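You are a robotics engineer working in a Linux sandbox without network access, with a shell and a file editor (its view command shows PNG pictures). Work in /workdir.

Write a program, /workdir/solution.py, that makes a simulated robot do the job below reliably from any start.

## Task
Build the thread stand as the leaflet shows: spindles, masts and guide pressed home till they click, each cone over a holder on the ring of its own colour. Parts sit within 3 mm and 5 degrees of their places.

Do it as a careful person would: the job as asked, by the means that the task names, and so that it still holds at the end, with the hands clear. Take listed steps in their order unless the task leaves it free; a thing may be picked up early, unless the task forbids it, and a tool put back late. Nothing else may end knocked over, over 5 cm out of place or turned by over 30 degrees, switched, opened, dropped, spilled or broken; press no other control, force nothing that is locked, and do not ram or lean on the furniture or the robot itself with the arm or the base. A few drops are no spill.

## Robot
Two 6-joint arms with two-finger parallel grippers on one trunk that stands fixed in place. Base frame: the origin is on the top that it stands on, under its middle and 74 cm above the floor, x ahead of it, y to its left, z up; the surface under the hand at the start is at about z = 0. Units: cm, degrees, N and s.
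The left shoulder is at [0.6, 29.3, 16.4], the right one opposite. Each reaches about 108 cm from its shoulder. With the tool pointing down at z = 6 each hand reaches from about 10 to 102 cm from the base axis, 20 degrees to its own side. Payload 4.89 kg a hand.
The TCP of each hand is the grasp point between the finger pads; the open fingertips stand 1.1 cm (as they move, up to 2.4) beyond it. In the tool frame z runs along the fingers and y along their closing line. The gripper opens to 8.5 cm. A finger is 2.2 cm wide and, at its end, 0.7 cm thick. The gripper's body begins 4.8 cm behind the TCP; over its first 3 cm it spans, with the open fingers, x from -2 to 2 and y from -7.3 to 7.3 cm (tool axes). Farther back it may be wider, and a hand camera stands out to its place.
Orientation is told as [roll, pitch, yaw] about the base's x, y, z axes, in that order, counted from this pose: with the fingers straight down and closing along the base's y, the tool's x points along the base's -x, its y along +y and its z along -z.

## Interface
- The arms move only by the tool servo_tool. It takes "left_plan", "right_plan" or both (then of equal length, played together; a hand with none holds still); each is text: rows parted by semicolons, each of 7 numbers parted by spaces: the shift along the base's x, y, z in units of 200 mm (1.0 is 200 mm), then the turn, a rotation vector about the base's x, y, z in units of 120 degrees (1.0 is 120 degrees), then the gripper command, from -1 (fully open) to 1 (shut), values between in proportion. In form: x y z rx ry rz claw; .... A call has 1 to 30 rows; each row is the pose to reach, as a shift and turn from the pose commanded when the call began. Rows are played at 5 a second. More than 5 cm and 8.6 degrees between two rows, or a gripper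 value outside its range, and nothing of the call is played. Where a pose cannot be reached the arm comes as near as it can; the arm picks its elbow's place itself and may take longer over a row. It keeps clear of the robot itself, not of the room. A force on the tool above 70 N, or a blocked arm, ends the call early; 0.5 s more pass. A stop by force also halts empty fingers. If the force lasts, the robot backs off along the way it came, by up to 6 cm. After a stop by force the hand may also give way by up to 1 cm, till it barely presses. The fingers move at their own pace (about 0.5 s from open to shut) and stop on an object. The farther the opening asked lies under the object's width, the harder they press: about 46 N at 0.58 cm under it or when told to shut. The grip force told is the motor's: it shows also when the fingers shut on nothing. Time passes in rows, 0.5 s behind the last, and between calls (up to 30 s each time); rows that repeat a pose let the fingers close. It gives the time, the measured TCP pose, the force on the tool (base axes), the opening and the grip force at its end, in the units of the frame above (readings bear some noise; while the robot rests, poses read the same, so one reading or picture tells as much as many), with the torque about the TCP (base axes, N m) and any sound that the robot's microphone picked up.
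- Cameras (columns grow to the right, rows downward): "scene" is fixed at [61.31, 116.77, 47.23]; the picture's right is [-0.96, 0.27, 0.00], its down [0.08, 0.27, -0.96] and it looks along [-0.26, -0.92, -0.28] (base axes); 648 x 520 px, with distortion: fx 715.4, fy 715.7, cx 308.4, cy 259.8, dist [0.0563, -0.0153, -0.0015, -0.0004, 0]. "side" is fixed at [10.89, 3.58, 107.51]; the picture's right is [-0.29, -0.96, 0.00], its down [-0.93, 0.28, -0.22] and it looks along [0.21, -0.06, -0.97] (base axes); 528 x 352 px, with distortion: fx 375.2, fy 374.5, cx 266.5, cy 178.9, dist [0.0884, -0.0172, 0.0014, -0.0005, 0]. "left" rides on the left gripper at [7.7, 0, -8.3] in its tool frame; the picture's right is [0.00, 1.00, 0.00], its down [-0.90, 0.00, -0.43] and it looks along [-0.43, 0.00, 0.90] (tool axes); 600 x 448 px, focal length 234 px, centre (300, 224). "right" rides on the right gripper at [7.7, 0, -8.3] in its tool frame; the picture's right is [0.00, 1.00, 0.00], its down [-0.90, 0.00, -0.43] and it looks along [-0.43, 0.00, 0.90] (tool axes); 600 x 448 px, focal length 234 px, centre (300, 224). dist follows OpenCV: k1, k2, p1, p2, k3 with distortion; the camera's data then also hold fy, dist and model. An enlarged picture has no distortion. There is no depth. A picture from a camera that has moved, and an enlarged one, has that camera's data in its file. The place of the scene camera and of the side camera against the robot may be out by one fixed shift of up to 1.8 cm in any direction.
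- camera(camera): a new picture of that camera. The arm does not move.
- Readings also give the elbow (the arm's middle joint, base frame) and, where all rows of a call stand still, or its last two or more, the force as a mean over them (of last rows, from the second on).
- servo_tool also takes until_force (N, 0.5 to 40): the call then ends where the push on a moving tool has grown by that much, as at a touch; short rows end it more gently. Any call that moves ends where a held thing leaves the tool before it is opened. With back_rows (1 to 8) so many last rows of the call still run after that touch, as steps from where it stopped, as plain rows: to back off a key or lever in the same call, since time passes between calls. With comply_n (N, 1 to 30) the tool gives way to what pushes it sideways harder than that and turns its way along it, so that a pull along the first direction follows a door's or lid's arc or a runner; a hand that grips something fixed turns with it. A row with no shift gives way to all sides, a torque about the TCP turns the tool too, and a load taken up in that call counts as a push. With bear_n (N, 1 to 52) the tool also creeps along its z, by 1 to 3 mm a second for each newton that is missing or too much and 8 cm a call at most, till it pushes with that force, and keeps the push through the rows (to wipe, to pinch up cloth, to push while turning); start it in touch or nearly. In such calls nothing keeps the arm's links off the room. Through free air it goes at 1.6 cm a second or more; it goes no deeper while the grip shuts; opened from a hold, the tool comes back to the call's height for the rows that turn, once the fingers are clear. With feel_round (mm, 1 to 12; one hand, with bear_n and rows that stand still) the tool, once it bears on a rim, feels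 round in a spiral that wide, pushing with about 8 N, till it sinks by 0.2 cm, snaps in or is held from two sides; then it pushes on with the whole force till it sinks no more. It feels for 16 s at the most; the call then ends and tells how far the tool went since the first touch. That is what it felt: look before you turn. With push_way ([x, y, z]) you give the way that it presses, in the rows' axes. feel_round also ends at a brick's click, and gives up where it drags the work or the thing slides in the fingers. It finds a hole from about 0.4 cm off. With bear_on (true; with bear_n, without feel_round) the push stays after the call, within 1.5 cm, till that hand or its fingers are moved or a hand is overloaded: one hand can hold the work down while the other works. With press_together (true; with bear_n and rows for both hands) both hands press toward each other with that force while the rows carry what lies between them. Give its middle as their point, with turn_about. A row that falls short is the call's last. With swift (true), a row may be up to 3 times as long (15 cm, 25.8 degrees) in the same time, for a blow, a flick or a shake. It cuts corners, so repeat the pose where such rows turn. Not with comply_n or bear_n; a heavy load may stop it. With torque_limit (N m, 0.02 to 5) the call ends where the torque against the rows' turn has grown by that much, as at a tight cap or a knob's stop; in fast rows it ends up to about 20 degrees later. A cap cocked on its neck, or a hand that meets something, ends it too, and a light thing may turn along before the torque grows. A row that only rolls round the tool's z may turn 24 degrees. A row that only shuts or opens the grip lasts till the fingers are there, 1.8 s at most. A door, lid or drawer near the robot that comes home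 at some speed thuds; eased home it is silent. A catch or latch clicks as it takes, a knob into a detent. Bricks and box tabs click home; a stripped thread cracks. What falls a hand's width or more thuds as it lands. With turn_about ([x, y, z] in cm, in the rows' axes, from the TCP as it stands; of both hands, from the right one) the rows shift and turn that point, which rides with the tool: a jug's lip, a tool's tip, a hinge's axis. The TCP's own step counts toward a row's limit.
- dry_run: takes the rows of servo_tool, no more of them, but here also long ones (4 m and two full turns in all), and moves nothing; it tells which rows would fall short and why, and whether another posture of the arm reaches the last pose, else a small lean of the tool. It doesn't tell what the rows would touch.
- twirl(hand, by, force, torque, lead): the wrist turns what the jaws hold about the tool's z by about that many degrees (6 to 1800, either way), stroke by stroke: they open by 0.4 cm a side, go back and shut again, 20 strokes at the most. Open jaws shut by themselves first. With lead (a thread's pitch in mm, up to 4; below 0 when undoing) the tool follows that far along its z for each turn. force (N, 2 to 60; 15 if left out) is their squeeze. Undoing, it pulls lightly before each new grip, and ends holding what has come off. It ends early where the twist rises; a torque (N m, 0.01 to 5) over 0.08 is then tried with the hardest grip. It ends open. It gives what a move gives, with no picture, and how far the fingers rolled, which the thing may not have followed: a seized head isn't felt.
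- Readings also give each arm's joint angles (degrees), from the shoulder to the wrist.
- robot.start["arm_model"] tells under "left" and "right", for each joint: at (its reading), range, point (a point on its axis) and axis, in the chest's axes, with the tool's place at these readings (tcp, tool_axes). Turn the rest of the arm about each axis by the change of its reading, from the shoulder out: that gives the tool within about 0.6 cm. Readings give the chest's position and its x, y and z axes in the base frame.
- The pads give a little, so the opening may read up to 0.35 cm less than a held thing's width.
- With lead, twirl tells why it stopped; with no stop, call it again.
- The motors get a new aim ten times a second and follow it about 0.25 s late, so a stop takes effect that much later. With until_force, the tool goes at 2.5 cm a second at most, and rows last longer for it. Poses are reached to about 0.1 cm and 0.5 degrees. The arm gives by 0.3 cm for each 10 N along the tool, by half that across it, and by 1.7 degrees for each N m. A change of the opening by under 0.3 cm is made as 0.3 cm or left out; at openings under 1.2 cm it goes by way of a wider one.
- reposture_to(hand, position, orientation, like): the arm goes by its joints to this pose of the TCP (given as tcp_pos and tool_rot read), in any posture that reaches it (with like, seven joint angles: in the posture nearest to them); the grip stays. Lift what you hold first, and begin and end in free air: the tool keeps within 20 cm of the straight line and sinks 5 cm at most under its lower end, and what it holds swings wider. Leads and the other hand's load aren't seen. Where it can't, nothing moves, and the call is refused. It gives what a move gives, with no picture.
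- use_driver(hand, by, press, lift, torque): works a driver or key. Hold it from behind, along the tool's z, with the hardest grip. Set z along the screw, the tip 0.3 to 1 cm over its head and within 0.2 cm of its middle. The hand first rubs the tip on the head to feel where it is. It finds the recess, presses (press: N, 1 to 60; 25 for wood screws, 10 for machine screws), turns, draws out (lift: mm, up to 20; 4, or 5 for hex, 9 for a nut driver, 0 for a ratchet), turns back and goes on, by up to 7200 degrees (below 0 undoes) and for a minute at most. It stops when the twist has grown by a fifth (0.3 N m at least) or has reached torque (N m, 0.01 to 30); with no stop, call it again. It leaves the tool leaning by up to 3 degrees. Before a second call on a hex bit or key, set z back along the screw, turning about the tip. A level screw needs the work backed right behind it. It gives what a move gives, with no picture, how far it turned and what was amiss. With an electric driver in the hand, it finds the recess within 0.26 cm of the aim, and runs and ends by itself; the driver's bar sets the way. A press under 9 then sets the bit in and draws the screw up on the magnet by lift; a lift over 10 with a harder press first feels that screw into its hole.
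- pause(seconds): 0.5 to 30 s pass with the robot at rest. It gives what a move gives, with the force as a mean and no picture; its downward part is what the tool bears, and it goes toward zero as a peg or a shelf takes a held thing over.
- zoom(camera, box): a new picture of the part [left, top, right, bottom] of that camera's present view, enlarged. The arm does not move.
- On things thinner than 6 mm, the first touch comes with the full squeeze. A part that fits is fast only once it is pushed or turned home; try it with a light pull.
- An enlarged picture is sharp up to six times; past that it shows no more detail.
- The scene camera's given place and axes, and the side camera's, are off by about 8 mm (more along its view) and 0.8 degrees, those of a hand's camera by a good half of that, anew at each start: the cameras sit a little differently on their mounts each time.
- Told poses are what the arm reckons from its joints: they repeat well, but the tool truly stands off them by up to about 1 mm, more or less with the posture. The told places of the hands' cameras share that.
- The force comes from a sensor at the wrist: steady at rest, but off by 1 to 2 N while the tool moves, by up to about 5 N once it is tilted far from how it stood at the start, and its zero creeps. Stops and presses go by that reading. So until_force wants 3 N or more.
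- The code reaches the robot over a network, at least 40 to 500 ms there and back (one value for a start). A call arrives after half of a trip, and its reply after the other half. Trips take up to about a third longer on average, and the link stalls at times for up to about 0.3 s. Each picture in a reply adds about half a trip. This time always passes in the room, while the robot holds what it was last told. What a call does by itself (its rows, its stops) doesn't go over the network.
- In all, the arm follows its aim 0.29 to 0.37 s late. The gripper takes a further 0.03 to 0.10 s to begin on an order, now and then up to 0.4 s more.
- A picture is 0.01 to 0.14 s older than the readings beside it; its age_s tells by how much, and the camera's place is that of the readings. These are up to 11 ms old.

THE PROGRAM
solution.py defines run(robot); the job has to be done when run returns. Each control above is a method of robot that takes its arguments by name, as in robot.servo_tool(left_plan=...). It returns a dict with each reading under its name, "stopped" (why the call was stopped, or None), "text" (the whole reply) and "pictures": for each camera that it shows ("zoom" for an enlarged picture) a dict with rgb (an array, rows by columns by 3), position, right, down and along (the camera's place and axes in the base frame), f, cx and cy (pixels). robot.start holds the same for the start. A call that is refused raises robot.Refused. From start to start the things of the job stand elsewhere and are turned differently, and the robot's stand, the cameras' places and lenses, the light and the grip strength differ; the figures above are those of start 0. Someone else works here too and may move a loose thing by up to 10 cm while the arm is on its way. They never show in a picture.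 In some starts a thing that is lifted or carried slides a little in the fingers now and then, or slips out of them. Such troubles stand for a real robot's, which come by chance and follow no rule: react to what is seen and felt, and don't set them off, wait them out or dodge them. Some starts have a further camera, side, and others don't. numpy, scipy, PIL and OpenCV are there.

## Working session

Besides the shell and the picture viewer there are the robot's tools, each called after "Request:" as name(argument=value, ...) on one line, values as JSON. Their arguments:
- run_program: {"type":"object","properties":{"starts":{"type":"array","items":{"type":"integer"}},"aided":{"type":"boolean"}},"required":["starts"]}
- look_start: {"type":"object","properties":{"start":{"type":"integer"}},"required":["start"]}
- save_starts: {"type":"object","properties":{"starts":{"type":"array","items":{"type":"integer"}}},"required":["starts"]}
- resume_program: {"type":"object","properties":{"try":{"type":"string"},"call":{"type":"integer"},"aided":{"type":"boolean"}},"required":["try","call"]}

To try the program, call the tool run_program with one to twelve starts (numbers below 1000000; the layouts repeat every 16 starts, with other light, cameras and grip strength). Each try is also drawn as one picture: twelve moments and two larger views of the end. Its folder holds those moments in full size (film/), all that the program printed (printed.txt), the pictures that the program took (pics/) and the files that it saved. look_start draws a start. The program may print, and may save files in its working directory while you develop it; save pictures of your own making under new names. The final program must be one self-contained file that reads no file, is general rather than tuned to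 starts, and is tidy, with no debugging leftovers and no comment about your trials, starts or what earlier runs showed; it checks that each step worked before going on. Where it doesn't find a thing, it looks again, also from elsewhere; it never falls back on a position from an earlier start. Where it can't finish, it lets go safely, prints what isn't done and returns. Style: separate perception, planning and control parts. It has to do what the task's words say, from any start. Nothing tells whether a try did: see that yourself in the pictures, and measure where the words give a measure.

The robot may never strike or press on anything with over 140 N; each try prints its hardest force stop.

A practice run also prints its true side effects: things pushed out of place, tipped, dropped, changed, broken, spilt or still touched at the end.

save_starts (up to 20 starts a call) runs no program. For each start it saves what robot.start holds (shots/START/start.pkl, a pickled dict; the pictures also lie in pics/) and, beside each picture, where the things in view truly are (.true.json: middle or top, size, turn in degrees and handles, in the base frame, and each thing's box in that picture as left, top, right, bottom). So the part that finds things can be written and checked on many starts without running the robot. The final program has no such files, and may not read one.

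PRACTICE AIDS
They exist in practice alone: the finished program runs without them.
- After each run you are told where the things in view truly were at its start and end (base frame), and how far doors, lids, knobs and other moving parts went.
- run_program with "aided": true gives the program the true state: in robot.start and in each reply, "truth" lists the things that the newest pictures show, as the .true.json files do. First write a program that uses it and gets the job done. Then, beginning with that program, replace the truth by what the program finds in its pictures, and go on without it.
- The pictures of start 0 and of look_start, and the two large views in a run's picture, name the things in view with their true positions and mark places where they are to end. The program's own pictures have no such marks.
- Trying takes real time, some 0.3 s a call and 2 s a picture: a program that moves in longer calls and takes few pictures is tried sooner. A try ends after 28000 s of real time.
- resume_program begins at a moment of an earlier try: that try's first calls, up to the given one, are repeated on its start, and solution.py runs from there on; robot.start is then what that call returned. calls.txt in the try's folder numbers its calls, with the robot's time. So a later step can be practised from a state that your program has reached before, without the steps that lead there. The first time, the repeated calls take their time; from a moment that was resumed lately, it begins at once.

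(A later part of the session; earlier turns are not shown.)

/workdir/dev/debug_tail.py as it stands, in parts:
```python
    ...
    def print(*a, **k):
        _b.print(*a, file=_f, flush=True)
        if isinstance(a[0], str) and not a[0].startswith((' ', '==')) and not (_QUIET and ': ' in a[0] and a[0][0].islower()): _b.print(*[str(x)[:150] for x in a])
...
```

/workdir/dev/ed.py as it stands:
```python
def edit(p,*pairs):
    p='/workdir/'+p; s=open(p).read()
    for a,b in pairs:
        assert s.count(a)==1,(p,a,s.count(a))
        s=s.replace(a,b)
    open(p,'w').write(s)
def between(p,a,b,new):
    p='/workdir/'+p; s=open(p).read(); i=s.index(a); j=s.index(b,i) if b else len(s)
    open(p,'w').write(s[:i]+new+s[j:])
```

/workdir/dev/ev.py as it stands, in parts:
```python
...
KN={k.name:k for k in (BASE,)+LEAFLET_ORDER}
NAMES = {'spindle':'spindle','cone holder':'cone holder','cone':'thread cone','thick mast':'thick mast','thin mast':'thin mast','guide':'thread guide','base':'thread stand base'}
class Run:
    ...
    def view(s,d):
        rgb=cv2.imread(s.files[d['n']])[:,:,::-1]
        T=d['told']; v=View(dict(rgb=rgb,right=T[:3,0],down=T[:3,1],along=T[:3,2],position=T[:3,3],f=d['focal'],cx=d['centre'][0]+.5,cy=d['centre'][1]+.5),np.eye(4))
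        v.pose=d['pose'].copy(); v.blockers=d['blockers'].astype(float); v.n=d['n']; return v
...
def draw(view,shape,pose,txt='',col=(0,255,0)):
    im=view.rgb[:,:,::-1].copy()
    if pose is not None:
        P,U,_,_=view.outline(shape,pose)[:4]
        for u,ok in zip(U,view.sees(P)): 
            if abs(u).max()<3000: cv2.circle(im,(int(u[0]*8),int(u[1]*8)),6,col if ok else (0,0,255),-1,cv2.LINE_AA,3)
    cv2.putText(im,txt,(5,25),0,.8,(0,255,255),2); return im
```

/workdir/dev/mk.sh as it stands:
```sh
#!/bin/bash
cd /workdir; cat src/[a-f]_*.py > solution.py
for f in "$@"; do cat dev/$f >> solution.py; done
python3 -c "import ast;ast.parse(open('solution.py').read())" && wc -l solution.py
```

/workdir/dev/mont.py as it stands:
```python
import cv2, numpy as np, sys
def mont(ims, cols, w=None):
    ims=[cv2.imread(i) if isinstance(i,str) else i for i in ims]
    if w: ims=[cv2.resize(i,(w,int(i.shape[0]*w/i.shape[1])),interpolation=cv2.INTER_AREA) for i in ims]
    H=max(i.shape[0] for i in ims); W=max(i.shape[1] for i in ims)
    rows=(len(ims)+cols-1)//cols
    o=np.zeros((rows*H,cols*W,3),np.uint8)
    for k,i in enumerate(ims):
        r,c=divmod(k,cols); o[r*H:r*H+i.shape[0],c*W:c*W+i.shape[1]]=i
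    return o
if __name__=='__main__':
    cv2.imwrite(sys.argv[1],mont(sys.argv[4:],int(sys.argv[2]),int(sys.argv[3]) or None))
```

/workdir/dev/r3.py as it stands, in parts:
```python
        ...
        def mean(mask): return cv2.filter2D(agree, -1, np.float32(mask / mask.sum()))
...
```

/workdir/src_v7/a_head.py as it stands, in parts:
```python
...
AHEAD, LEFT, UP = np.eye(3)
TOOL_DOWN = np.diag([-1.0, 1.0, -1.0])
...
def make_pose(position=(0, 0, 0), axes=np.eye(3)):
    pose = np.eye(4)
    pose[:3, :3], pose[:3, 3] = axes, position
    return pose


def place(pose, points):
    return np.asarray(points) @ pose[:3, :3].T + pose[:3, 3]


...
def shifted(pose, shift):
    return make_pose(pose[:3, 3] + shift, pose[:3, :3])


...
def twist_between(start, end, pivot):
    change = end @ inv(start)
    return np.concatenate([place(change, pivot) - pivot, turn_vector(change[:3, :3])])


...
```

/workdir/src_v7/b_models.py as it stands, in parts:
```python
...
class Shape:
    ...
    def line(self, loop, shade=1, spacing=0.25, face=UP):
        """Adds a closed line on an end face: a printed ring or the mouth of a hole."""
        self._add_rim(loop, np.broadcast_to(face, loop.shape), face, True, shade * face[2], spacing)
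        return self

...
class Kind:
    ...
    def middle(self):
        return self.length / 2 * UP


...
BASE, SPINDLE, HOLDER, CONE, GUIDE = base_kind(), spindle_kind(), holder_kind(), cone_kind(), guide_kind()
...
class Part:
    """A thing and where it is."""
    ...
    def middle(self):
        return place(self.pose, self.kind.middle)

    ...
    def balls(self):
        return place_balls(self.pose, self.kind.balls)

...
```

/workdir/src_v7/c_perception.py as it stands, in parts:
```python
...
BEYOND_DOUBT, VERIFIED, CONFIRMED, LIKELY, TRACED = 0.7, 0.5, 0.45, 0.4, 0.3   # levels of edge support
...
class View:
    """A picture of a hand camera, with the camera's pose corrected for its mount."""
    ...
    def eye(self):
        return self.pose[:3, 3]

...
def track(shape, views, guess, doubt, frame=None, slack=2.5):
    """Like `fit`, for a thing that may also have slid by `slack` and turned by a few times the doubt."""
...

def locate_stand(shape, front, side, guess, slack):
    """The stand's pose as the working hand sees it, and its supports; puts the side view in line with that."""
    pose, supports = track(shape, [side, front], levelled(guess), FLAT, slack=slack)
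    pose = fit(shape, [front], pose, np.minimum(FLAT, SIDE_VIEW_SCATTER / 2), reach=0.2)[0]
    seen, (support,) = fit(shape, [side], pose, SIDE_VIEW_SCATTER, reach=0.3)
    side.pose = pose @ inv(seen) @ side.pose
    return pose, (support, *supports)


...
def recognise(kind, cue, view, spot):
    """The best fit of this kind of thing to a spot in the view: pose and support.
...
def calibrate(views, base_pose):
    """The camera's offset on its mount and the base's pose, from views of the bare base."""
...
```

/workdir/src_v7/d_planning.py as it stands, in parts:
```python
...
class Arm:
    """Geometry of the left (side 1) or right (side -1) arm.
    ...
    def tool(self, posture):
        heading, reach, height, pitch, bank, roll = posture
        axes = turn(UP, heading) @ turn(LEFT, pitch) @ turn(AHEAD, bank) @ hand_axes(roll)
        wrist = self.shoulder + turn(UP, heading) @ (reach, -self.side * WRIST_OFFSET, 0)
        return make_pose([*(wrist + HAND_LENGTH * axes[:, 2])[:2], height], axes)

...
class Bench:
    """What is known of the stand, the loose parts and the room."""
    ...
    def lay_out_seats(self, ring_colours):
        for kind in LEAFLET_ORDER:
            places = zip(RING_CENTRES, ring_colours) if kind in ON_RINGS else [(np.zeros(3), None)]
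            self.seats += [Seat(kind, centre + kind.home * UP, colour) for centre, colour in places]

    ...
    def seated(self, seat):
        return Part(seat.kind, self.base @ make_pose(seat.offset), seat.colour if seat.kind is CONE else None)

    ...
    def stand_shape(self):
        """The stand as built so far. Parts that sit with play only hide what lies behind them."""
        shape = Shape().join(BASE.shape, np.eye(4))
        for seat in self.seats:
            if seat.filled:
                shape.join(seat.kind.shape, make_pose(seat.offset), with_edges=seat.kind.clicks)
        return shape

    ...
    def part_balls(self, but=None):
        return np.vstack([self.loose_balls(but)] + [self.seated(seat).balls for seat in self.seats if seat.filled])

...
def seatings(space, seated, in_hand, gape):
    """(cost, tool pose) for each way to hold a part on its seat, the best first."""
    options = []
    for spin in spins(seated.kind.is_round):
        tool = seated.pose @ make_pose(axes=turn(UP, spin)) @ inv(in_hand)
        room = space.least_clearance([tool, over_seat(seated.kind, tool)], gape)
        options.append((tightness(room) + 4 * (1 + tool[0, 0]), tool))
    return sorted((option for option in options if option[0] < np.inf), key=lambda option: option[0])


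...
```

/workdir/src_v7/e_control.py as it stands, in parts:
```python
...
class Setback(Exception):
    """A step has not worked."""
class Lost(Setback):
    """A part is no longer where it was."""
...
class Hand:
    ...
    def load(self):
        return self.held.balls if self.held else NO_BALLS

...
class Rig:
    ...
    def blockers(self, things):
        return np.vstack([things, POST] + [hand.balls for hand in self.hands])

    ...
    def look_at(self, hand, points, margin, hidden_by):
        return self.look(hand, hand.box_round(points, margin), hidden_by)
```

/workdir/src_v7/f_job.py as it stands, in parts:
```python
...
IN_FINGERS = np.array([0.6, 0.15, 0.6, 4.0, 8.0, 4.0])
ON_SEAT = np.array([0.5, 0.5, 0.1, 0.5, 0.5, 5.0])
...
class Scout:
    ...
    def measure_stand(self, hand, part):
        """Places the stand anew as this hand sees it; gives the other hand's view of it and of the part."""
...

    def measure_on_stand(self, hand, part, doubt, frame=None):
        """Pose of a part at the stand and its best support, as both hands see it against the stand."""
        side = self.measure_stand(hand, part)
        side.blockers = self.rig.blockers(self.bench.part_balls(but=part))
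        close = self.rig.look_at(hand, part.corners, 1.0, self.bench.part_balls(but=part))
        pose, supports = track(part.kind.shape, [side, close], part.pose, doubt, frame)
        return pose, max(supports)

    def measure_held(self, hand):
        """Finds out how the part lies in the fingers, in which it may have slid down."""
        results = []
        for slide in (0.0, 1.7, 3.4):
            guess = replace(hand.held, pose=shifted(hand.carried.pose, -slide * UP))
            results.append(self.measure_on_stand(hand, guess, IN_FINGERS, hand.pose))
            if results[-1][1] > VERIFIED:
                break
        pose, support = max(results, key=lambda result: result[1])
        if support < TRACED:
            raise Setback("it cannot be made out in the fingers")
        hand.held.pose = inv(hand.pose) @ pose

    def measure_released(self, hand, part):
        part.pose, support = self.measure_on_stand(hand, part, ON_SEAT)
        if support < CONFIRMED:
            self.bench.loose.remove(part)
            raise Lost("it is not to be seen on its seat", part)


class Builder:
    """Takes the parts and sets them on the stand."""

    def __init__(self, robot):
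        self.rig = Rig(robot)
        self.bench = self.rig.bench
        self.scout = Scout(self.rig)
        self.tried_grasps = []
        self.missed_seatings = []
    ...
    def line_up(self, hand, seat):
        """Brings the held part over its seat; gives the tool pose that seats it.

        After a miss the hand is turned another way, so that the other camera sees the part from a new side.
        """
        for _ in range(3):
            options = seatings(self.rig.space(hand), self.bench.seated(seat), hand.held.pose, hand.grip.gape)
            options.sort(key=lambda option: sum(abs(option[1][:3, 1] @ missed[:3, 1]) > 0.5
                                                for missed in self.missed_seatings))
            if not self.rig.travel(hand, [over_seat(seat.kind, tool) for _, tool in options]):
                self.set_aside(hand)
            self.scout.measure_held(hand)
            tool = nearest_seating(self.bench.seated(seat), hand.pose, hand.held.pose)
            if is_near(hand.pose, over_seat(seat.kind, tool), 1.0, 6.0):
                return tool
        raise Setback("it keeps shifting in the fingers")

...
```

View /tmp/a.png

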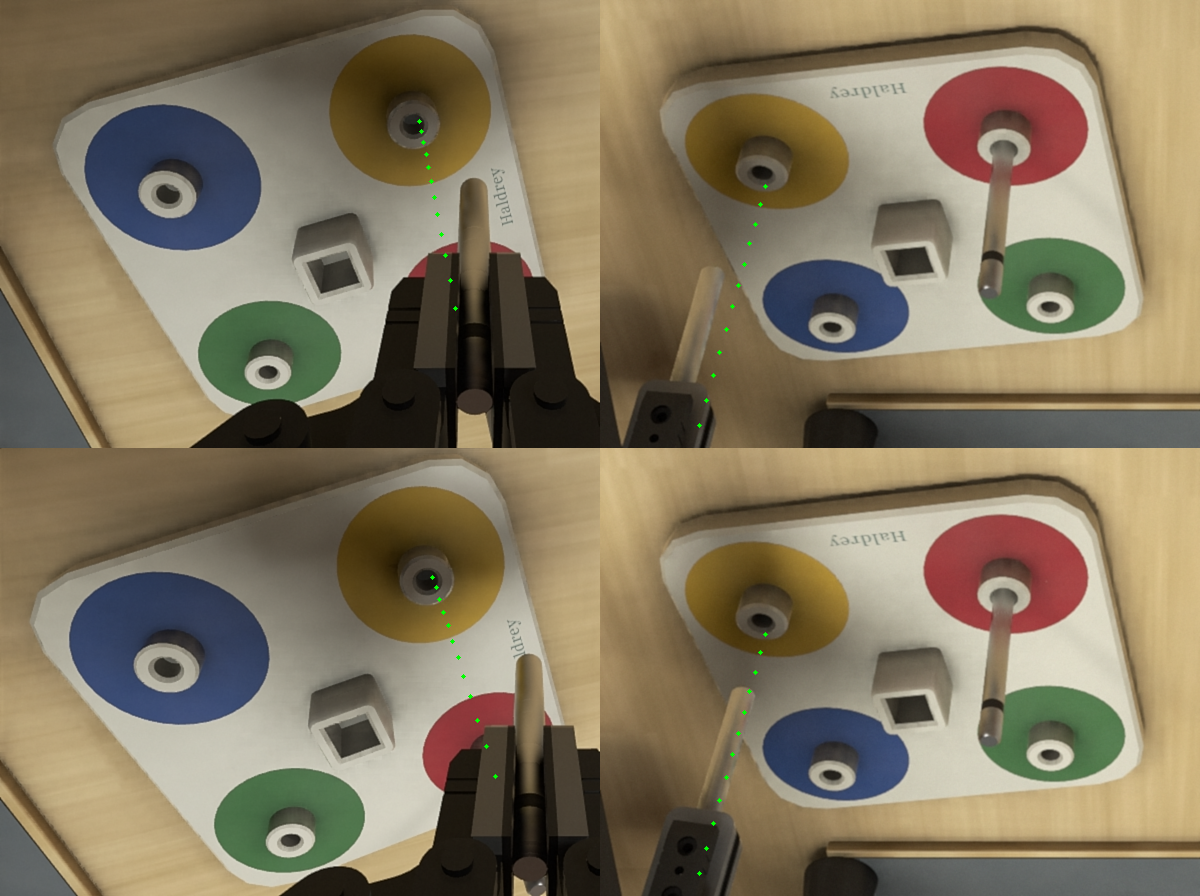

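```bash
cd /workdir/dev; ls ../runs/018_start105/pics | grep png | head -18 | tr '\n' ' '; cat > t14.py <<'E'
from ev import *
D='../runs/018_start105/pics/'
def V(n,m=np.eye(4)):
    f=glob.glob(D+'%03d_*.json'%n)[0]; c=json.load(open(f)); c['rgb']=cv2.imread(f[:-4]+'png')[:,:,::-1]; return View(c,m)
ns=[int(f.split('/')[-1][:3]) for f in sorted(glob.glob(D+'0[0-4]*zoom.json'))]
v=V(ns[0]); base,_=recognise(BASE,BASE.at_first,v,np.array([25.8,-1,2]))
mr,base,g=calibrate([V(n) for n in ns[1:5]],base); ml,base,g2=calibrate([V(n) for n in ns[5:9]],base); print(ns,g,g2,base[:3,3])
st=pickle.load(open('../shots/105/start.pkl','rb')) if os.path.exists('../shots/105') else None
b=Bench(); b.base=base; b.lay_out_seats([None]*4); min(b.seats[:4],key=lambda s:norm(b.seated(s).middle-(29.9,4.5,5))).filled=True
CAM=make_pose((7.7,0,-8.3),Rotation.from_matrix(np.array([[0,1,0],[-.9,0,-.43],[-.43,0,.9]]).T).as_matrix())
if st:
    T=make_pose(st['right_tcp_pos'],Rotation.from_euler('xyz',st['right_tool_rot'],degrees=True).as_matrix()@TOOL_DOWN); CAM=inv(T)@View(st['pictures']['right'],np.eye(4)).told
held=make_pose((0,0,7.15),TOOL_DOWN); ims=[]
for n,sl in ((125,0),(128,1.7),(131,3.4)):
    front,side,close=V(n,mr),V(n+1,ml),V(n+2,mr); T=close.told@inv(CAM); part=Part(SPINDLE,shifted(T@held,-sl*UP)); hb=Arm(-1).balls(T,.8)
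    front.blockers=side.blockers=np.vstack([hb,part.balls]); locate_stand(b.stand_shape(),front,side,base,1.5)
    close.blockers=side.blockers=np.vstack([hb,b.part_balls()])
    p,s=track(SPINDLE.shape,[side,close],part.pose,IN_FINGERS,T); print(sl,s,(inv(T)@p)[:3,2:].T)
    ims.append(np.vstack([draw(v,SPINDLE.shape,p)[:,100:500] if v is close else draw(v,SPINDLE.shape,p)[:,:400] for v in (side,close)]))
cv2.imwrite('/tmp/a.png',np.hstack(ims))
E
python3 t14.py
```

```text
000_left.png 000_right.png 000_scene.png 000_side.png 005_right.png 006_zoom.png 007_zoom.png 011_zoom.png 015_zoom.png 018_zoom.png 022_zoom.png 030_zoom.png 034_zoom.png 037_zoom.png 041_zoom.png 045_right.png 046_zoom.png 047_zoom.png Traceback (most recent call last):
  File "/workdir/dev/t14.py", line 7, in <module>
    mr,base,g=calibrate([V(n) for n in ns[1:5]],base); ml,base,g2=calibrate([V(n) for n in ns[5:9]],base); print(ns,g,g2,base[:3,3])
              ~~~~~~~~~^^^^^^^^^^^^^^^^^^^^^^^^^^^^^^
  File "<string>", line 827, in calibrate
  File "<string>", line 623, in fit
  File "<string>", line 56, in place
TypeError: 'NoneType' object is not subscriptable
```

View /tmp/a.png

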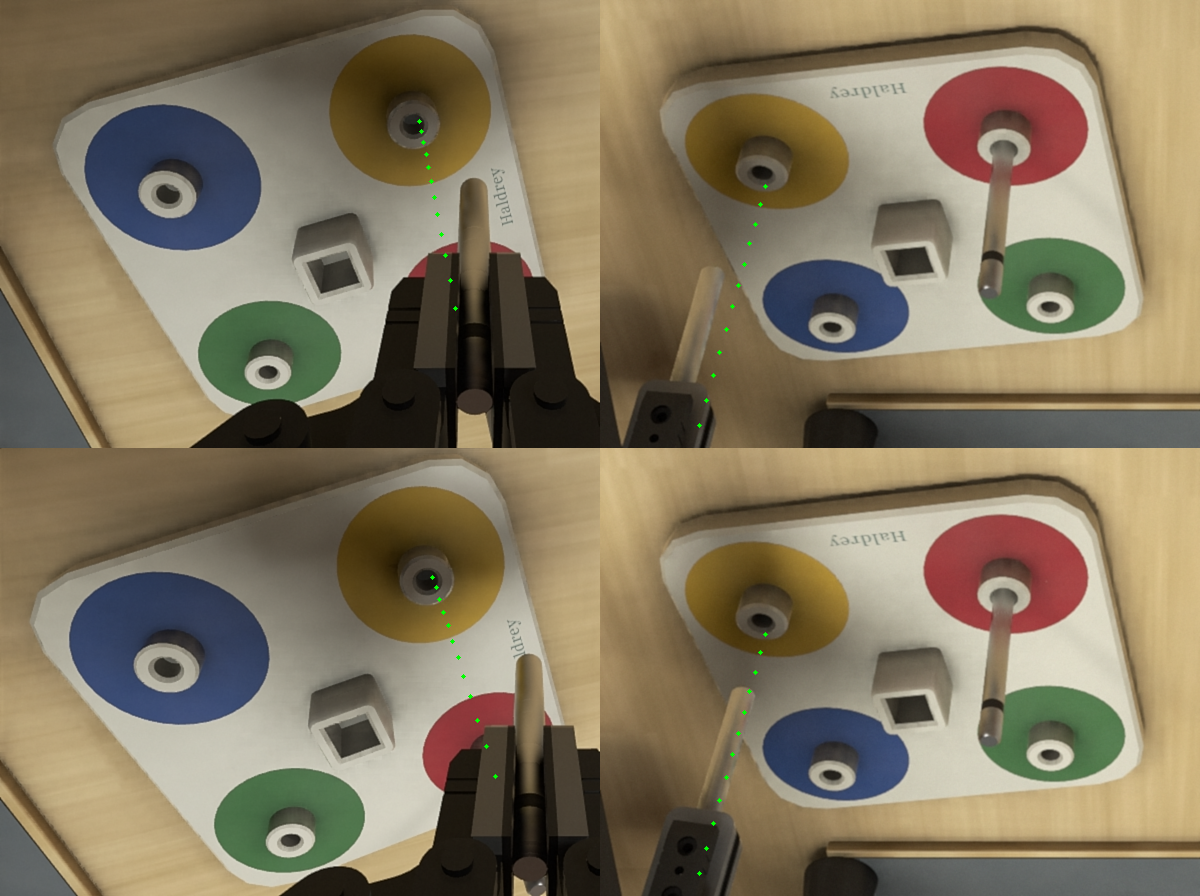

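```bash
cd /workdir/dev; sed -i "s/0\[0-4\]\*zoom.json'))\]/0[0-4]*zoom.json'))][1:]/" t14.py; sed -i "s#'../shots/105/start.pkl'#'../shots/9/start.pkl'#; s#'../shots/105'#'../shots/9'#" t14.py; python3 t14.py
```

```text
[7, 11, 15, 18, 22, 30, 34, 37, 41, 46, 47, 48, 49] 4 4 [25.8  -0.96  0.02]
0 (np.float64(0.6001541560331723), np.float64(0.6253986699990981)) [[-0.01  0.   -1.  ]
 [ 0.12 -0.    7.19]]
1.7 (np.float64(0.7220549680907578), np.float64(0.11496186095558894)) [[-0.06  0.12 -0.99]
 [ 0.54 -1.24  8.23]]
3.4 (np.float64(0.7248762849675653), np.float64(0.17532439387474694)) [[-0.09  0.23 -0.97]
 [ 0.88 -2.5   9.28]]
```

View /tmp/a.png

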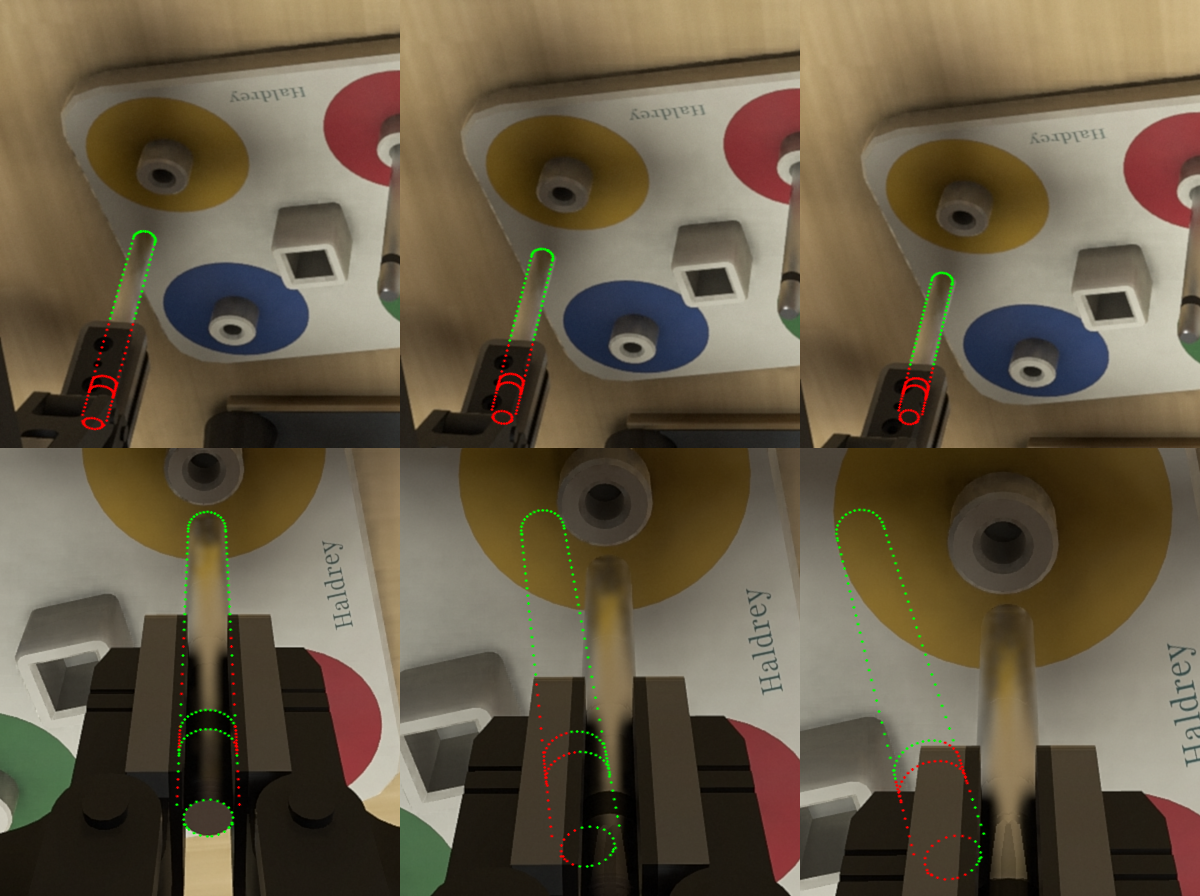

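```bash
cd /workdir/dev; cat > t15.py <<'E'
from ev import *
from collections import defaultdict
R=defaultdict(list)
for d in sorted(glob.glob('../runs/01[2-7]_start*/ev.pkl')):
    try: ev=pickle.load(open(d,'rb'))
    except Exception as e: print(d,e); continue
    for e in ev:
        if e[0]=='fit' and e[1] in('measure_held','measure_released'):
            k=KN[e[2]]; pose,s=e[8]; m=place(pose,k.middle); c=[t for t in e[9] if t['name']==NAMES[k.name]]
            if not c: continue
            err=min(norm(t['centre']-m) for t in c); F=e[6][0] if e[6] and e[6][0] is not None else np.eye(4)
            tw=twist_between(inv(F)@e[4],inv(F)@pose,np.zeros(3)); h=inv(F)@pose
            R[e[1],k.name].append((d[8:19],e[3][1]['n'],np.array(s),err,tw,h))
for key,L in R.items():
    good=[x for x in L if x[3]<.25]; S=np.array([x[2] for x in good])
    print(key,len(L),len(good),'min',np.percentile(S.min(1),[0,1,5]),'mean',np.percentile(S.mean(1),[0,1,5]),'max',np.percentile(S.max(1),[0,1,5]))
    if key[0]=='measure_held': print('     tw99',np.percentile(abs(np.array([x[4] for x in good])),99,axis=0),'max',abs(np.array([x[4] for x in good])).max(0))
    for x in L:
        if x[3]>=.25: print('   BAD',x[0],x[1],x[2],'%.2f'%x[3],x[4] if key[0]=='measure_held' else '')
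E
python3 t15.py
```

```text
('measure_held', 'spindle') 202 199 min [0.   0.38 0.45] mean [0.33 0.47 0.54] max [0.44 0.5  0.58]
     tw99 [0.15 0.1  0.17 0.94 1.82 1.19] max [0.18 0.11 0.23 1.21 3.3  1.75]
   BAD 013_start29 120 [0.55 0.35] 0.85 [-0.17  0.06 -0.05  0.3   2.53  0.23]
   BAD 016_start57 227 [0.4  0.11] 1.91 [ 0.15 -0.12  0.31 -0.62 -1.81 -0.08]
   BAD 016_start57 230 [0.37 0.26] 3.17 [-0.01 -0.19 -0.13 -1.63  0.45  0.08]
('measure_held', 'cone holder') 156 156 min [0.   0.44 0.54] mean [0.39 0.52 0.66] max [0.6  0.62 0.71]
     tw99 [0.28 0.13 0.44 1.53 6.49 2.19] max [ 1.01  0.16  0.48  1.8  26.54  2.38]
('measure_released', 'cone holder') 153 153 min [0.   0.4  0.45] mean [0.4  0.45 0.5 ] max [0.46 0.49 0.53]
('measure_held', 'thick mast') 57 48 min [0.   0.22 0.49] mean [0.4  0.48 0.6 ] max [0.63 0.63 0.64]
     tw99 [0.2  0.12 0.37 3.04 2.8  2.66] max [0.28 0.14 0.43 3.16 3.78 2.78]
   BAD 016_start58 445 [0.   0.61] 0.25 [ 0.26  0.01 -0.16  1.45 -1.32  1.34]
   BAD 016_start63 837 [0.58 0.75] 0.36 [ 0.26  0.   -0.08 -1.09 -0.78 -0.86]
   BAD 016_start63 854 [0.67 0.54] 1.04 [ 0.35  0.07 -0.5   4.86  4.01  1.74]
   BAD 016_start63 860 [0.73 0.47] 1.23 [ 0.07  0.07 -0.18 -4.15  0.08 -1.08]
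   BAD 016_start63 877 [0.68 0.45] 1.26 [ 0.03 -0.05 -0.07  4.8   0.    1.61]
   BAD 016_start63 893 [0.67 0.45] 1.31 [ 0.07  0.06  0.03 -4.67  0.09 -1.53]
   BAD 016_start63 910 [0.69 0.49] 1.35 [ 0.03 -0.06 -0.15  4.19 -0.12  1.39]
   BAD 016_start63 927 [0.69 0.42] 1.35 [ 0.07  0.1   0.02 -4.17  0.3  -1.24]
   BAD 016_start63 944 [0.73 0.42] 1.52 [ 0.01 -0.08 -0.11  4.68 -0.41  1.47]
('measure_held', 'cone') 152 147 min [0.42 0.51 0.59] mean [0.55 0.58 0.67] max [0.61 0.67 0.7 ]
     tw99 [0.27 0.24 0.61 1.95 1.57 2.68] max [0.42 0.35 0.83 5.12 2.1  2.7 ]
   BAD 014_start35 426 [0.63 0.11] 0.58 [-0.37 -0.24  1.21  1.64 -2.37  0.34]
   BAD 014_start37 326 [0.3  0.27] 2.14 [ 0.21  0.18  0.32 -0.11  0.65  1.73]
   BAD 014_start37 344 [0.27 0.25] 1.81 [ 0.1   0.11  0.3   1.4  -1.22  1.15]
   BAD 014_start37 350 [0.57 0.1 ] 0.78 [-0.34 -0.48  1.61  5.29 -1.4  -1.65]
   BAD 014_start42 410 [0.79 0.14] 0.29 [-0.4  -0.34  1.59 -1.63  0.35  3.07]
('measure_released', 'cone') 145 145 min [0.57 0.63 0.66] mean [0.67 0.68 0.72] max [0.68 0.73 0.75]
('measure_held', 'thin mast') 52 49 min [0.28 0.28 0.53] mean [0.51 0.51 0.65] max [0.69 0.7  0.71]
     tw99 [0.43 0.11 0.4  1.56 3.36 1.18] max [0.54 0.13 0.46 1.89 3.79 1.23]
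   BAD 015_start50 882 [0.44 0.66] 0.54 [-0.3   0.07 -0.76 -0.89  2.28 -1.25]
   BAD 015_start50 892 [0.14 0.6 ] 0.55 [ 0.02 -0.12 -0.02  0.07 -0.33  0.34]
   BAD 015_start50 908 [0.26 0.74] 0.28 [ 0.33 -0.04 -0.57 -2.62 -2.28  3.36]
('measure_held', 'guide') 67 45 min [0.49 0.51 0.55] mean [0.63 0.64 0.65] max [0.66 0.67 0.7 ]
     tw99 [ 0.58  0.12  0.83  2.53 19.66  0.41] max [ 0.67  0.14  1.04  2.95 23.29  0.44]
   BAD 013_start34 632 [0.6  0.59] 0.96 [ 0.01 -0.03 -0.03 -0.12 -0.05  0.1 ]
   BAD 013_start34 641 [0.6 0.6] 0.93 [-0.05  0.02 -0.   -0.04 -0.06  0.02]
   BAD 013_start34 658 [0.61 0.58] 0.93 [ 0.03 -0.01 -0.01  0.18  0.14 -0.03]
   BAD 013_start34 675 [0.58 0.6 ] 0.93 [-0.   -0.03  0.   -0.01  0.42  0.03]
   BAD 013_start34 692 [0.62 0.59] 0.89 [-0.01  0.   -0.02 -0.28  0.14 -0.02]
   BAD 013_start34 709 [0.58 0.58] 0.96 [-0.04  0.02  0.01  0.42  0.52 -0.07]
   BAD 013_start34 725 [0.59 0.63] 0.92 [ 0.01  0.02 -0.01 -0.06  0.05  0.03]
   BAD 015_start54 1178 [0.53 0.59] 0.68 [-0.08  0.05 -0.14  0.38  3.23  0.15]
   BAD 015_start54 1187 [0.62 0.56] 0.78 [ 0.09  0.   -0.12 -0.06 -1.81 -0.11]
   BAD 015_start54 1204 [0.63 0.6 ] 0.75 [ 0.02  0.02 -0.    0.07  0.17 -0.04]
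   BAD 015_start54 1220 [0.62 0.62] 0.78 [-0.03  0.04 -0.03  0.15  0.14 -0.01]
   BAD 015_start54 1237 [0.62 0.62] 0.81 [-0.   -0.02  0.01 -0.12 -0.15 -0.05]
   BAD 015_start54 1254 [0.59 0.6 ] 0.75 [-0.01  0.   -0.    0.09 -0.03  0.09]
   BAD 015_start54 1271 [0.63 0.59] 0.77 [ 0.02 -0.01 -0.01 -0.13  0.06 -0.06]
   BAD 015_start54 1288 [0.63 0.61] 0.77 [ 0.02  0.   -0.01 -0.   -0.04  0.03]
   BAD 016_start59 811 [0.65 0.57] 0.89 [-0.    0.06  0.01  0.   -0.2   0.08]
   BAD 016_start59 821 [0.66 0.57] 0.93 [ 0.02 -0.03 -0.01 -0.58 -0.26  0.14]
   BAD 016_start59 837 [0.64 0.62] 0.95 [-0.05 -0.02 -0.03 -0.1   0.7   0.24]
   BAD 016_start59 854 [0.61 0.6 ] 0.87 [-0.01 -0.01 -0.02 -0.03  0.89  0.05]
   BAD 016_start59 871 [0.59 0.62] 0.92 [-0.03  0.02 -0.03  0.12  0.96  0.07]
   BAD 016_start59 888 [0.63 0.59] 0.91 [-0.02 -0.02 -0.03  0.07 -0.01 -0.11]
   BAD 016_start59 904 [0.61 0.59] 0.93 [-0.01  0.03  0.03  0.19  0.03  0.06]
```

```bash
cd /workdir/dev; cat >> t15.py <<'E'
print('-----')
for key,L in R.items():
    if key[0]!='measure_held': continue
    k=KN[key[1]]; f=lambda x: abs(place(x[5],k.middle)[1]); g=lambda x: abs(x[5][1,3])
    print(key,'mid',np.percentile([f(x) for x in L if x[3]<.25],[90,99,100]),'foot',np.percentile([g(x) for x in L if x[3]<.25],[90,99,100]),'bad',np.array([(f(x),g(x)) for x in L if x[3]>=.25][:9]).T)
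ims=[]
for rn,st,n in ((16,63,837),(16,63,854),(16,63,860),(16,57,227)):
    r=Run(rn,st); e=[e for e in r.of('fit') if e[1]=='measure_held' and e[3][1]['n']==n][0]; k=KN[e[2]]; m=place(e[8][0],k.middle)
    t=min([t for t in e[9] if t['name']==NAMES[k.name]],key=lambda t:norm(t['centre']-m)); print(n,m-t['centre'],t['tilt'],(inv(e[6][0])@e[8][0])[:3,2:].T.ravel(),e[6][0][:3,1:3].T.ravel())
    ims.append(cv2.resize(np.vstack([draw(r.view(v),k.shape,e[8][0],str(n)) for v in e[3]]),None,fx=.6,fy=.6,interpolation=cv2.INTER_AREA))
cv2.imwrite('/tmp/a.png',np.hstack(ims))
E
python3 t15.py | sed -n '/-----/,$p'
```

```text
-----
('measure_held', 'spindle') mid [0.06 0.08 0.1 ] foot [0.06 0.11 0.16] bad [[0.03 0.05 0.01]
 [0.02 0.01 0.13]]
('measure_held', 'cone holder') mid [0.04 0.05 0.06] foot [0.04 0.07 0.08] bad []
('measure_held', 'thick mast') mid [0.06 0.11 0.12] foot [0.09 0.23 0.29] bad [[0.04 0.01 0.03 0.1  0.03 0.1  0.03 0.14 0.05]
 [0.01 0.06 0.06 0.07 0.04 0.08 0.04 0.14 0.06]]
('measure_held', 'cone') mid [0.04 0.07 0.18] foot [0.06 0.09 0.11] bad [[0.31 0.21 0.25 0.54 0.27]
 [0.44 0.21 0.13 1.01 0.16]]
('measure_held', 'thin mast') mid [0.06 0.19 0.28] foot [0.11 0.47 0.69] bad [[0.11 0.   0.31]
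 [0.1  0.01 0.76]]
('measure_held', 'guide') mid [0.05 0.12 0.12] foot [0.11 0.13 0.14] bad [[0.01 0.03 0.01 0.01 0.   0.   0.02 0.   0.  ]
 [0.01 0.03 0.01 0.01 0.01 0.   0.02 0.02 0.01]]
837 [-0.03  0.09 -0.35] 5 [-0.94  0.01 -0.34 10.03 -0.06  4.9 ] [-1.   -0.02  0.01 -0.02  0.95 -0.33]
854 [-0.09 -0.8  -0.66] 6 [-0.96  0.   -0.27 10.7  -0.06  3.67] [-1.    0.01  0.01  0.    0.94 -0.34]
860 [-0.12 -1.   -0.7 ] 2 [-0.96  0.   -0.27 10.77  0.07  3.48] [-1.   -0.08  0.   -0.08  0.96 -0.27]
227 [ 0.02 -0.01 -1.91] 0 [ 0.03 -0.01 -1.   -0.1  -0.01  9.19] [ 0.02  1.   -0.    0.01 -0.   -1.  ]
```

View /tmp/a.png

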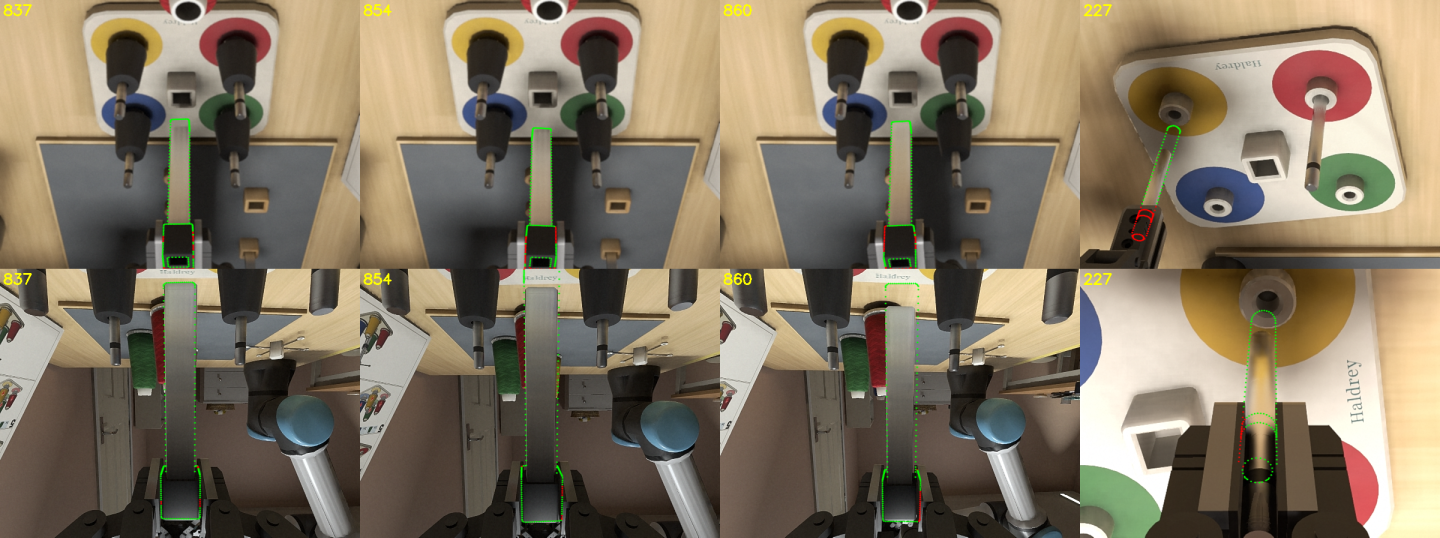

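```bash
cd /workdir && python3 - <<'E'
import sys; sys.path.insert(0,'/workdir/dev')
from ed import *
edit('src/c_perception.py',('''def locate_stand(''','''def joint_support(supports):
    """Support by all the views that show a thing; it is low if any of them disagrees."""
    shown = [support for support in supports if support > 0]
    return np.prod(shown) ** (1 / len(shown)) if shown else 0.0


def locate_stand('''))
edit('src/d_planning.py',
('''    """(cost, tool pose) for each way to hold a part on its seat, the best first."""
''','''    """(cost, tool pose) for each way to hold a part on its seat, the best first.

    A part may turn about the fingers' closing line, so the other hand should look along that line.
    """
'''),
("4 * (1 + tool[0, 0]), tool))","4 * (1 + tool[0, 0]) + 6 * tool[0, 1] ** 2, tool))"))
between('src/f_job.py','    def measure_on_stand(','class Builder:','''    def measure_on_stand(self, hand, part, doubt, frame=None):
        """Pose and support of a part at the stand, as both hands see it against the stand."""
        side = self.measure_stand(hand, part)
        side.blockers = self.rig.blockers(self.bench.part_balls(but=part))
        close = self.rig.look_at(hand, part.corners, 1.0, self.bench.part_balls(but=part))
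        pose, supports = track(part.kind.shape, [side, close], part.pose, doubt, frame)
        return pose, joint_support(supports)

    def measure_held(self, hand):
        """Finds out how the part lies in the fingers, in which it may have slid; tells whether it was made out."""
        carried, best = hand.carried, TRACED
        for slide in (0.0, 1.7, 3.4, -1.7):
            guess = replace(carried, pose=shifted(carried.pose, -slide * UP))
            pose, support = self.measure_on_stand(hand, guess, IN_FINGERS, hand.pose)
            held = replace(carried, pose=inv(hand.pose) @ pose)
            is_between_pads = abs(held.middle[1]) < 0.4
            if is_between_pads and support > best:
                hand.held, best = held, support
            if best > VERIFIED:
                break
        return best > TRACED

    def measure_released(self, hand, part):
        part.pose, support = self.measure_on_stand(hand, part, ON_SEAT)
        if support < LIKELY:
            self.bench.loose.remove(part)
            raise Lost("it is not to be seen on its seat", part)


''')
edit('src/f_job.py',('''            self.scout.measure_held(hand)
''','''            if not self.scout.measure_held(hand):
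                self.missed_seatings.append(hand.pose)
                raise Setback("it cannot be made out in the fingers")
'''))
E
cd dev; cat >> t15.py <<'E'
print('=====')
for key,L in R.items():
    J=sorted((round(float(joint_support(x[2])),2),x[0][4:]) for x in L if x[3]<.25); print(key,J[:6],'bad',sorted(round(float(joint_support(x[2])),2) for x in L if x[3]>=.25)[:9])
E
python3 t15.py | sed -n '/=====/,$p'; cd ..; source dev/show.sh; show 016_start57 212 232 | grep measure_held; cd dev; python3 t3.py
```

```text
=====
('measure_held', 'spindle') [(0.31, 'start28'), (0.47, 'start57'), (0.49, 'start17'), (0.5, 'start21'), (0.5, 'start26'), (0.51, 'start43')] bad [0.21, 0.31, 0.44]
('measure_held', 'cone holder') [(0.49, 'start63'), (0.54, 'start16'), (0.6, 'start23'), (0.62, 'start44'), (0.63, 'start26'), (0.64, 'start23')] bad []
('measure_released', 'cone holder') [(0.45, 'start43'), (0.46, 'start16'), (0.46, 'start31'), (0.46, 'start43'), (0.47, 'start43'), (0.5, 'start16')] bad []
('measure_held', 'thick mast') [(0.56, 'start43'), (0.6, 'start17'), (0.61, 'start42'), (0.61, 'start56'), (0.62, 'start27'), (0.62, 'start64')] bad [0.54, 0.55, 0.56, 0.56, 0.58, 0.59, 0.6, 0.61, 0.66]
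('measure_held', 'cone') [(0.53, 'start57'), (0.56, 'start43'), (0.59, 'start16'), (0.63, 'start19'), (0.65, 'start59'), (0.66, 'start23')] bad [0.24, 0.26, 0.26, 0.29, 0.33]
('measure_released', 'cone') [(0.66, 'start23'), (0.67, 'start50'), (0.69, 'start17'), (0.7, 'start18'), (0.71, 'start17'), (0.71, 'start26')] bad []
('measure_held', 'thin mast') [(0.45, 'start60'), (0.45, 'start60'), (0.63, 'start26'), (0.65, 'start58'), (0.66, 'start57'), (0.68, 'start55')] bad [0.28, 0.44, 0.54]
('measure_held', 'guide') [(0.63, 'start18'), (0.64, 'start16'), (0.64, 'start23'), (0.64, 'start24'), (0.65, 'start23'), (0.66, 'start18')] bad [0.56, 0.58, 0.59, 0.59, 0.59, 0.59, 0.59, 0.6, 0.6]
  #224 measure_held spindle sup [0.45 0.48] moved [-0.03 -0.07 -0.13  0.26  0.09 -0.61] [20.4   2.88  9.57] tilt 0.1 ERR [-0.   -0.02 -0.03] true tilt 0 cpu 0.4
  #227 measure_held spindle sup [0.4  0.11] moved [ 0.13 -0.03 -0.3   0.58 -1.83  0.1 ] [20.42  2.89  7.69] tilt 2.1 ERR [ 0.02 -0.01 -1.91] true tilt 0 cpu 0.4
  #230 measure_held spindle sup [0.37 0.26] moved [-0.07  0.11  0.14  1.64  0.41 -0.07] [20.38  2.95  6.43] tilt 1.4 ERR [-0.02  0.05 -3.17] true tilt 0 cpu 0.5
0 Grip(height=1.3, width=3.2, play=2.0, askew=False)  cone holder [ 18.8 -41.6   2.2] side -1 cost 78 [ -25.7   24.5    3.8   35.2  -18.1 -157.5]
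0 time 5; 1 Grip(height=1.3, width=3.2, play=2.0, askew=False)  cone holder [ 18.5 -31.6   2.3] side -1 cost 62 [  20.2   20.5    4.1   14.2  -18.4 -165.7]
1 Grip(height=1.4, width=2.4, play=2.0, askew=False)  guide [11.4 26.9  1.6] side 1 cost 38 [-36.5  22.7   4.   22.8  10.5 156.7]
1 time 4; 2 time 4; 3 Grip(height=1.3, width=3.2, play=2.0, askew=False)  cone holder [ 18.6 -34.8   2.2] side -1 cost 58 [   7.    19.6    4.1   16.6  -18.3 -155.5]
3 Grip(height=1.4, width=2.4, play=2.0, askew=False)  guide [21.1 37.8  2.4] side 1 cost 41 [ 18.   22.3   4.8  22.6  11.1 155.2]
3 time 4; 4 Grip(height=1.3, width=3.2, play=2.0, askew=False)  cone holder [  7.9 -27.1   1.8] side -1 cost 38 [ 53.5  25.9   3.7  32.3 -14.3  21.3]
4 time 4; 5 time 4; 6 Grip(height=1.3, width=3.2, play=2.0, askew=False)  cone holder [ 17.5 -31.7   2.2] side -1 cost 55 [  10.    20.2    4.1   18.3  -12.1 -167.2]
6 Grip(height=1.3, width=3.2, play=2.0, askew=False)  cone holder [ 20.4 -39.9   2.6] side -1 cost 39 [-14.   25.2   4.5  30.1 -18.7  28.9]
6 Grip(height=1.4, width=2.4, play=2.0, askew=False)  guide [19.7 28.3  2.2] side 1 cost 46 [-19.1  23.7   4.5  15.7  10.8   0.9]
6 time 5; 7 Grip(height=1.3, width=3.2, play=2.0, askew=False)  cone holder [  3.6 -18.6   1.8] side -1 cost 38 [61.9 33.6  3.7 35.  -0.6  0.9]
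7 Grip(height=1.3, width=3.2, play=2.0, askew=False)  cone holder [  0.1 -28.    1.8] side -1 cost 55 [74.7 28.9  3.6 44.2 -9.4  9.5]
7 time 4; 8 Grip(height=1.3, width=3.2, play=2.0, askew=False)  cone holder [ 18.5 -41.9   2.2] side -1 cost 75 [-28.   28.3   3.5  48.6 -17.9  16.4]
8 time 4; 9 Grip(height=1.3, width=3.2, play=2.0, askew=False)  cone holder [ 16.8 -32.3   1.8] side -1 cost 36 [  18.6   20.4    3.8   17.5  -18.1 -135.4]
9 Grip(height=1.4, width=2.4, play=2.0, askew=False)  guide [19.6 33.7  2.4] side 1 cost 38 [ -1.1  22.7   4.8  21.8  12.5 151.5]
9 time 3; 10 Grip(height=1.4, width=2.4, play=2.0, askew=False)  guide [19.4 25.6  2.2] side 1 cost 37 [ -23.4   20.3    4.5    4.2    7.6 -160.2]
10 time 3; 11 Grip(height=1.3, width=3.2, play=2.0, askew=False)  cone holder [ 17.7 -36.    1.8] side -1 cost 46 [   6.1   23.4    3.7   28.9  -20.6 -147.5]
11 time 6; 12 time 3; 13 Grip(height=1.3, width=3.2, play=2.0, askew=False)  cone holder [ 18.8 -32.1   2.2] side -1 cost 55 [   3.1   20.4    4.1   18.    -9.8 -167.3]
13 time 4; 14 time 4; 15 time 4; 
```

```bash
cd /workdir && dev/mk.sh && python3 dev/lint.py && cp -r src src_v8
```

```text
2104 solution.py
unused ['_', '__str__', 'run']
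[]
```

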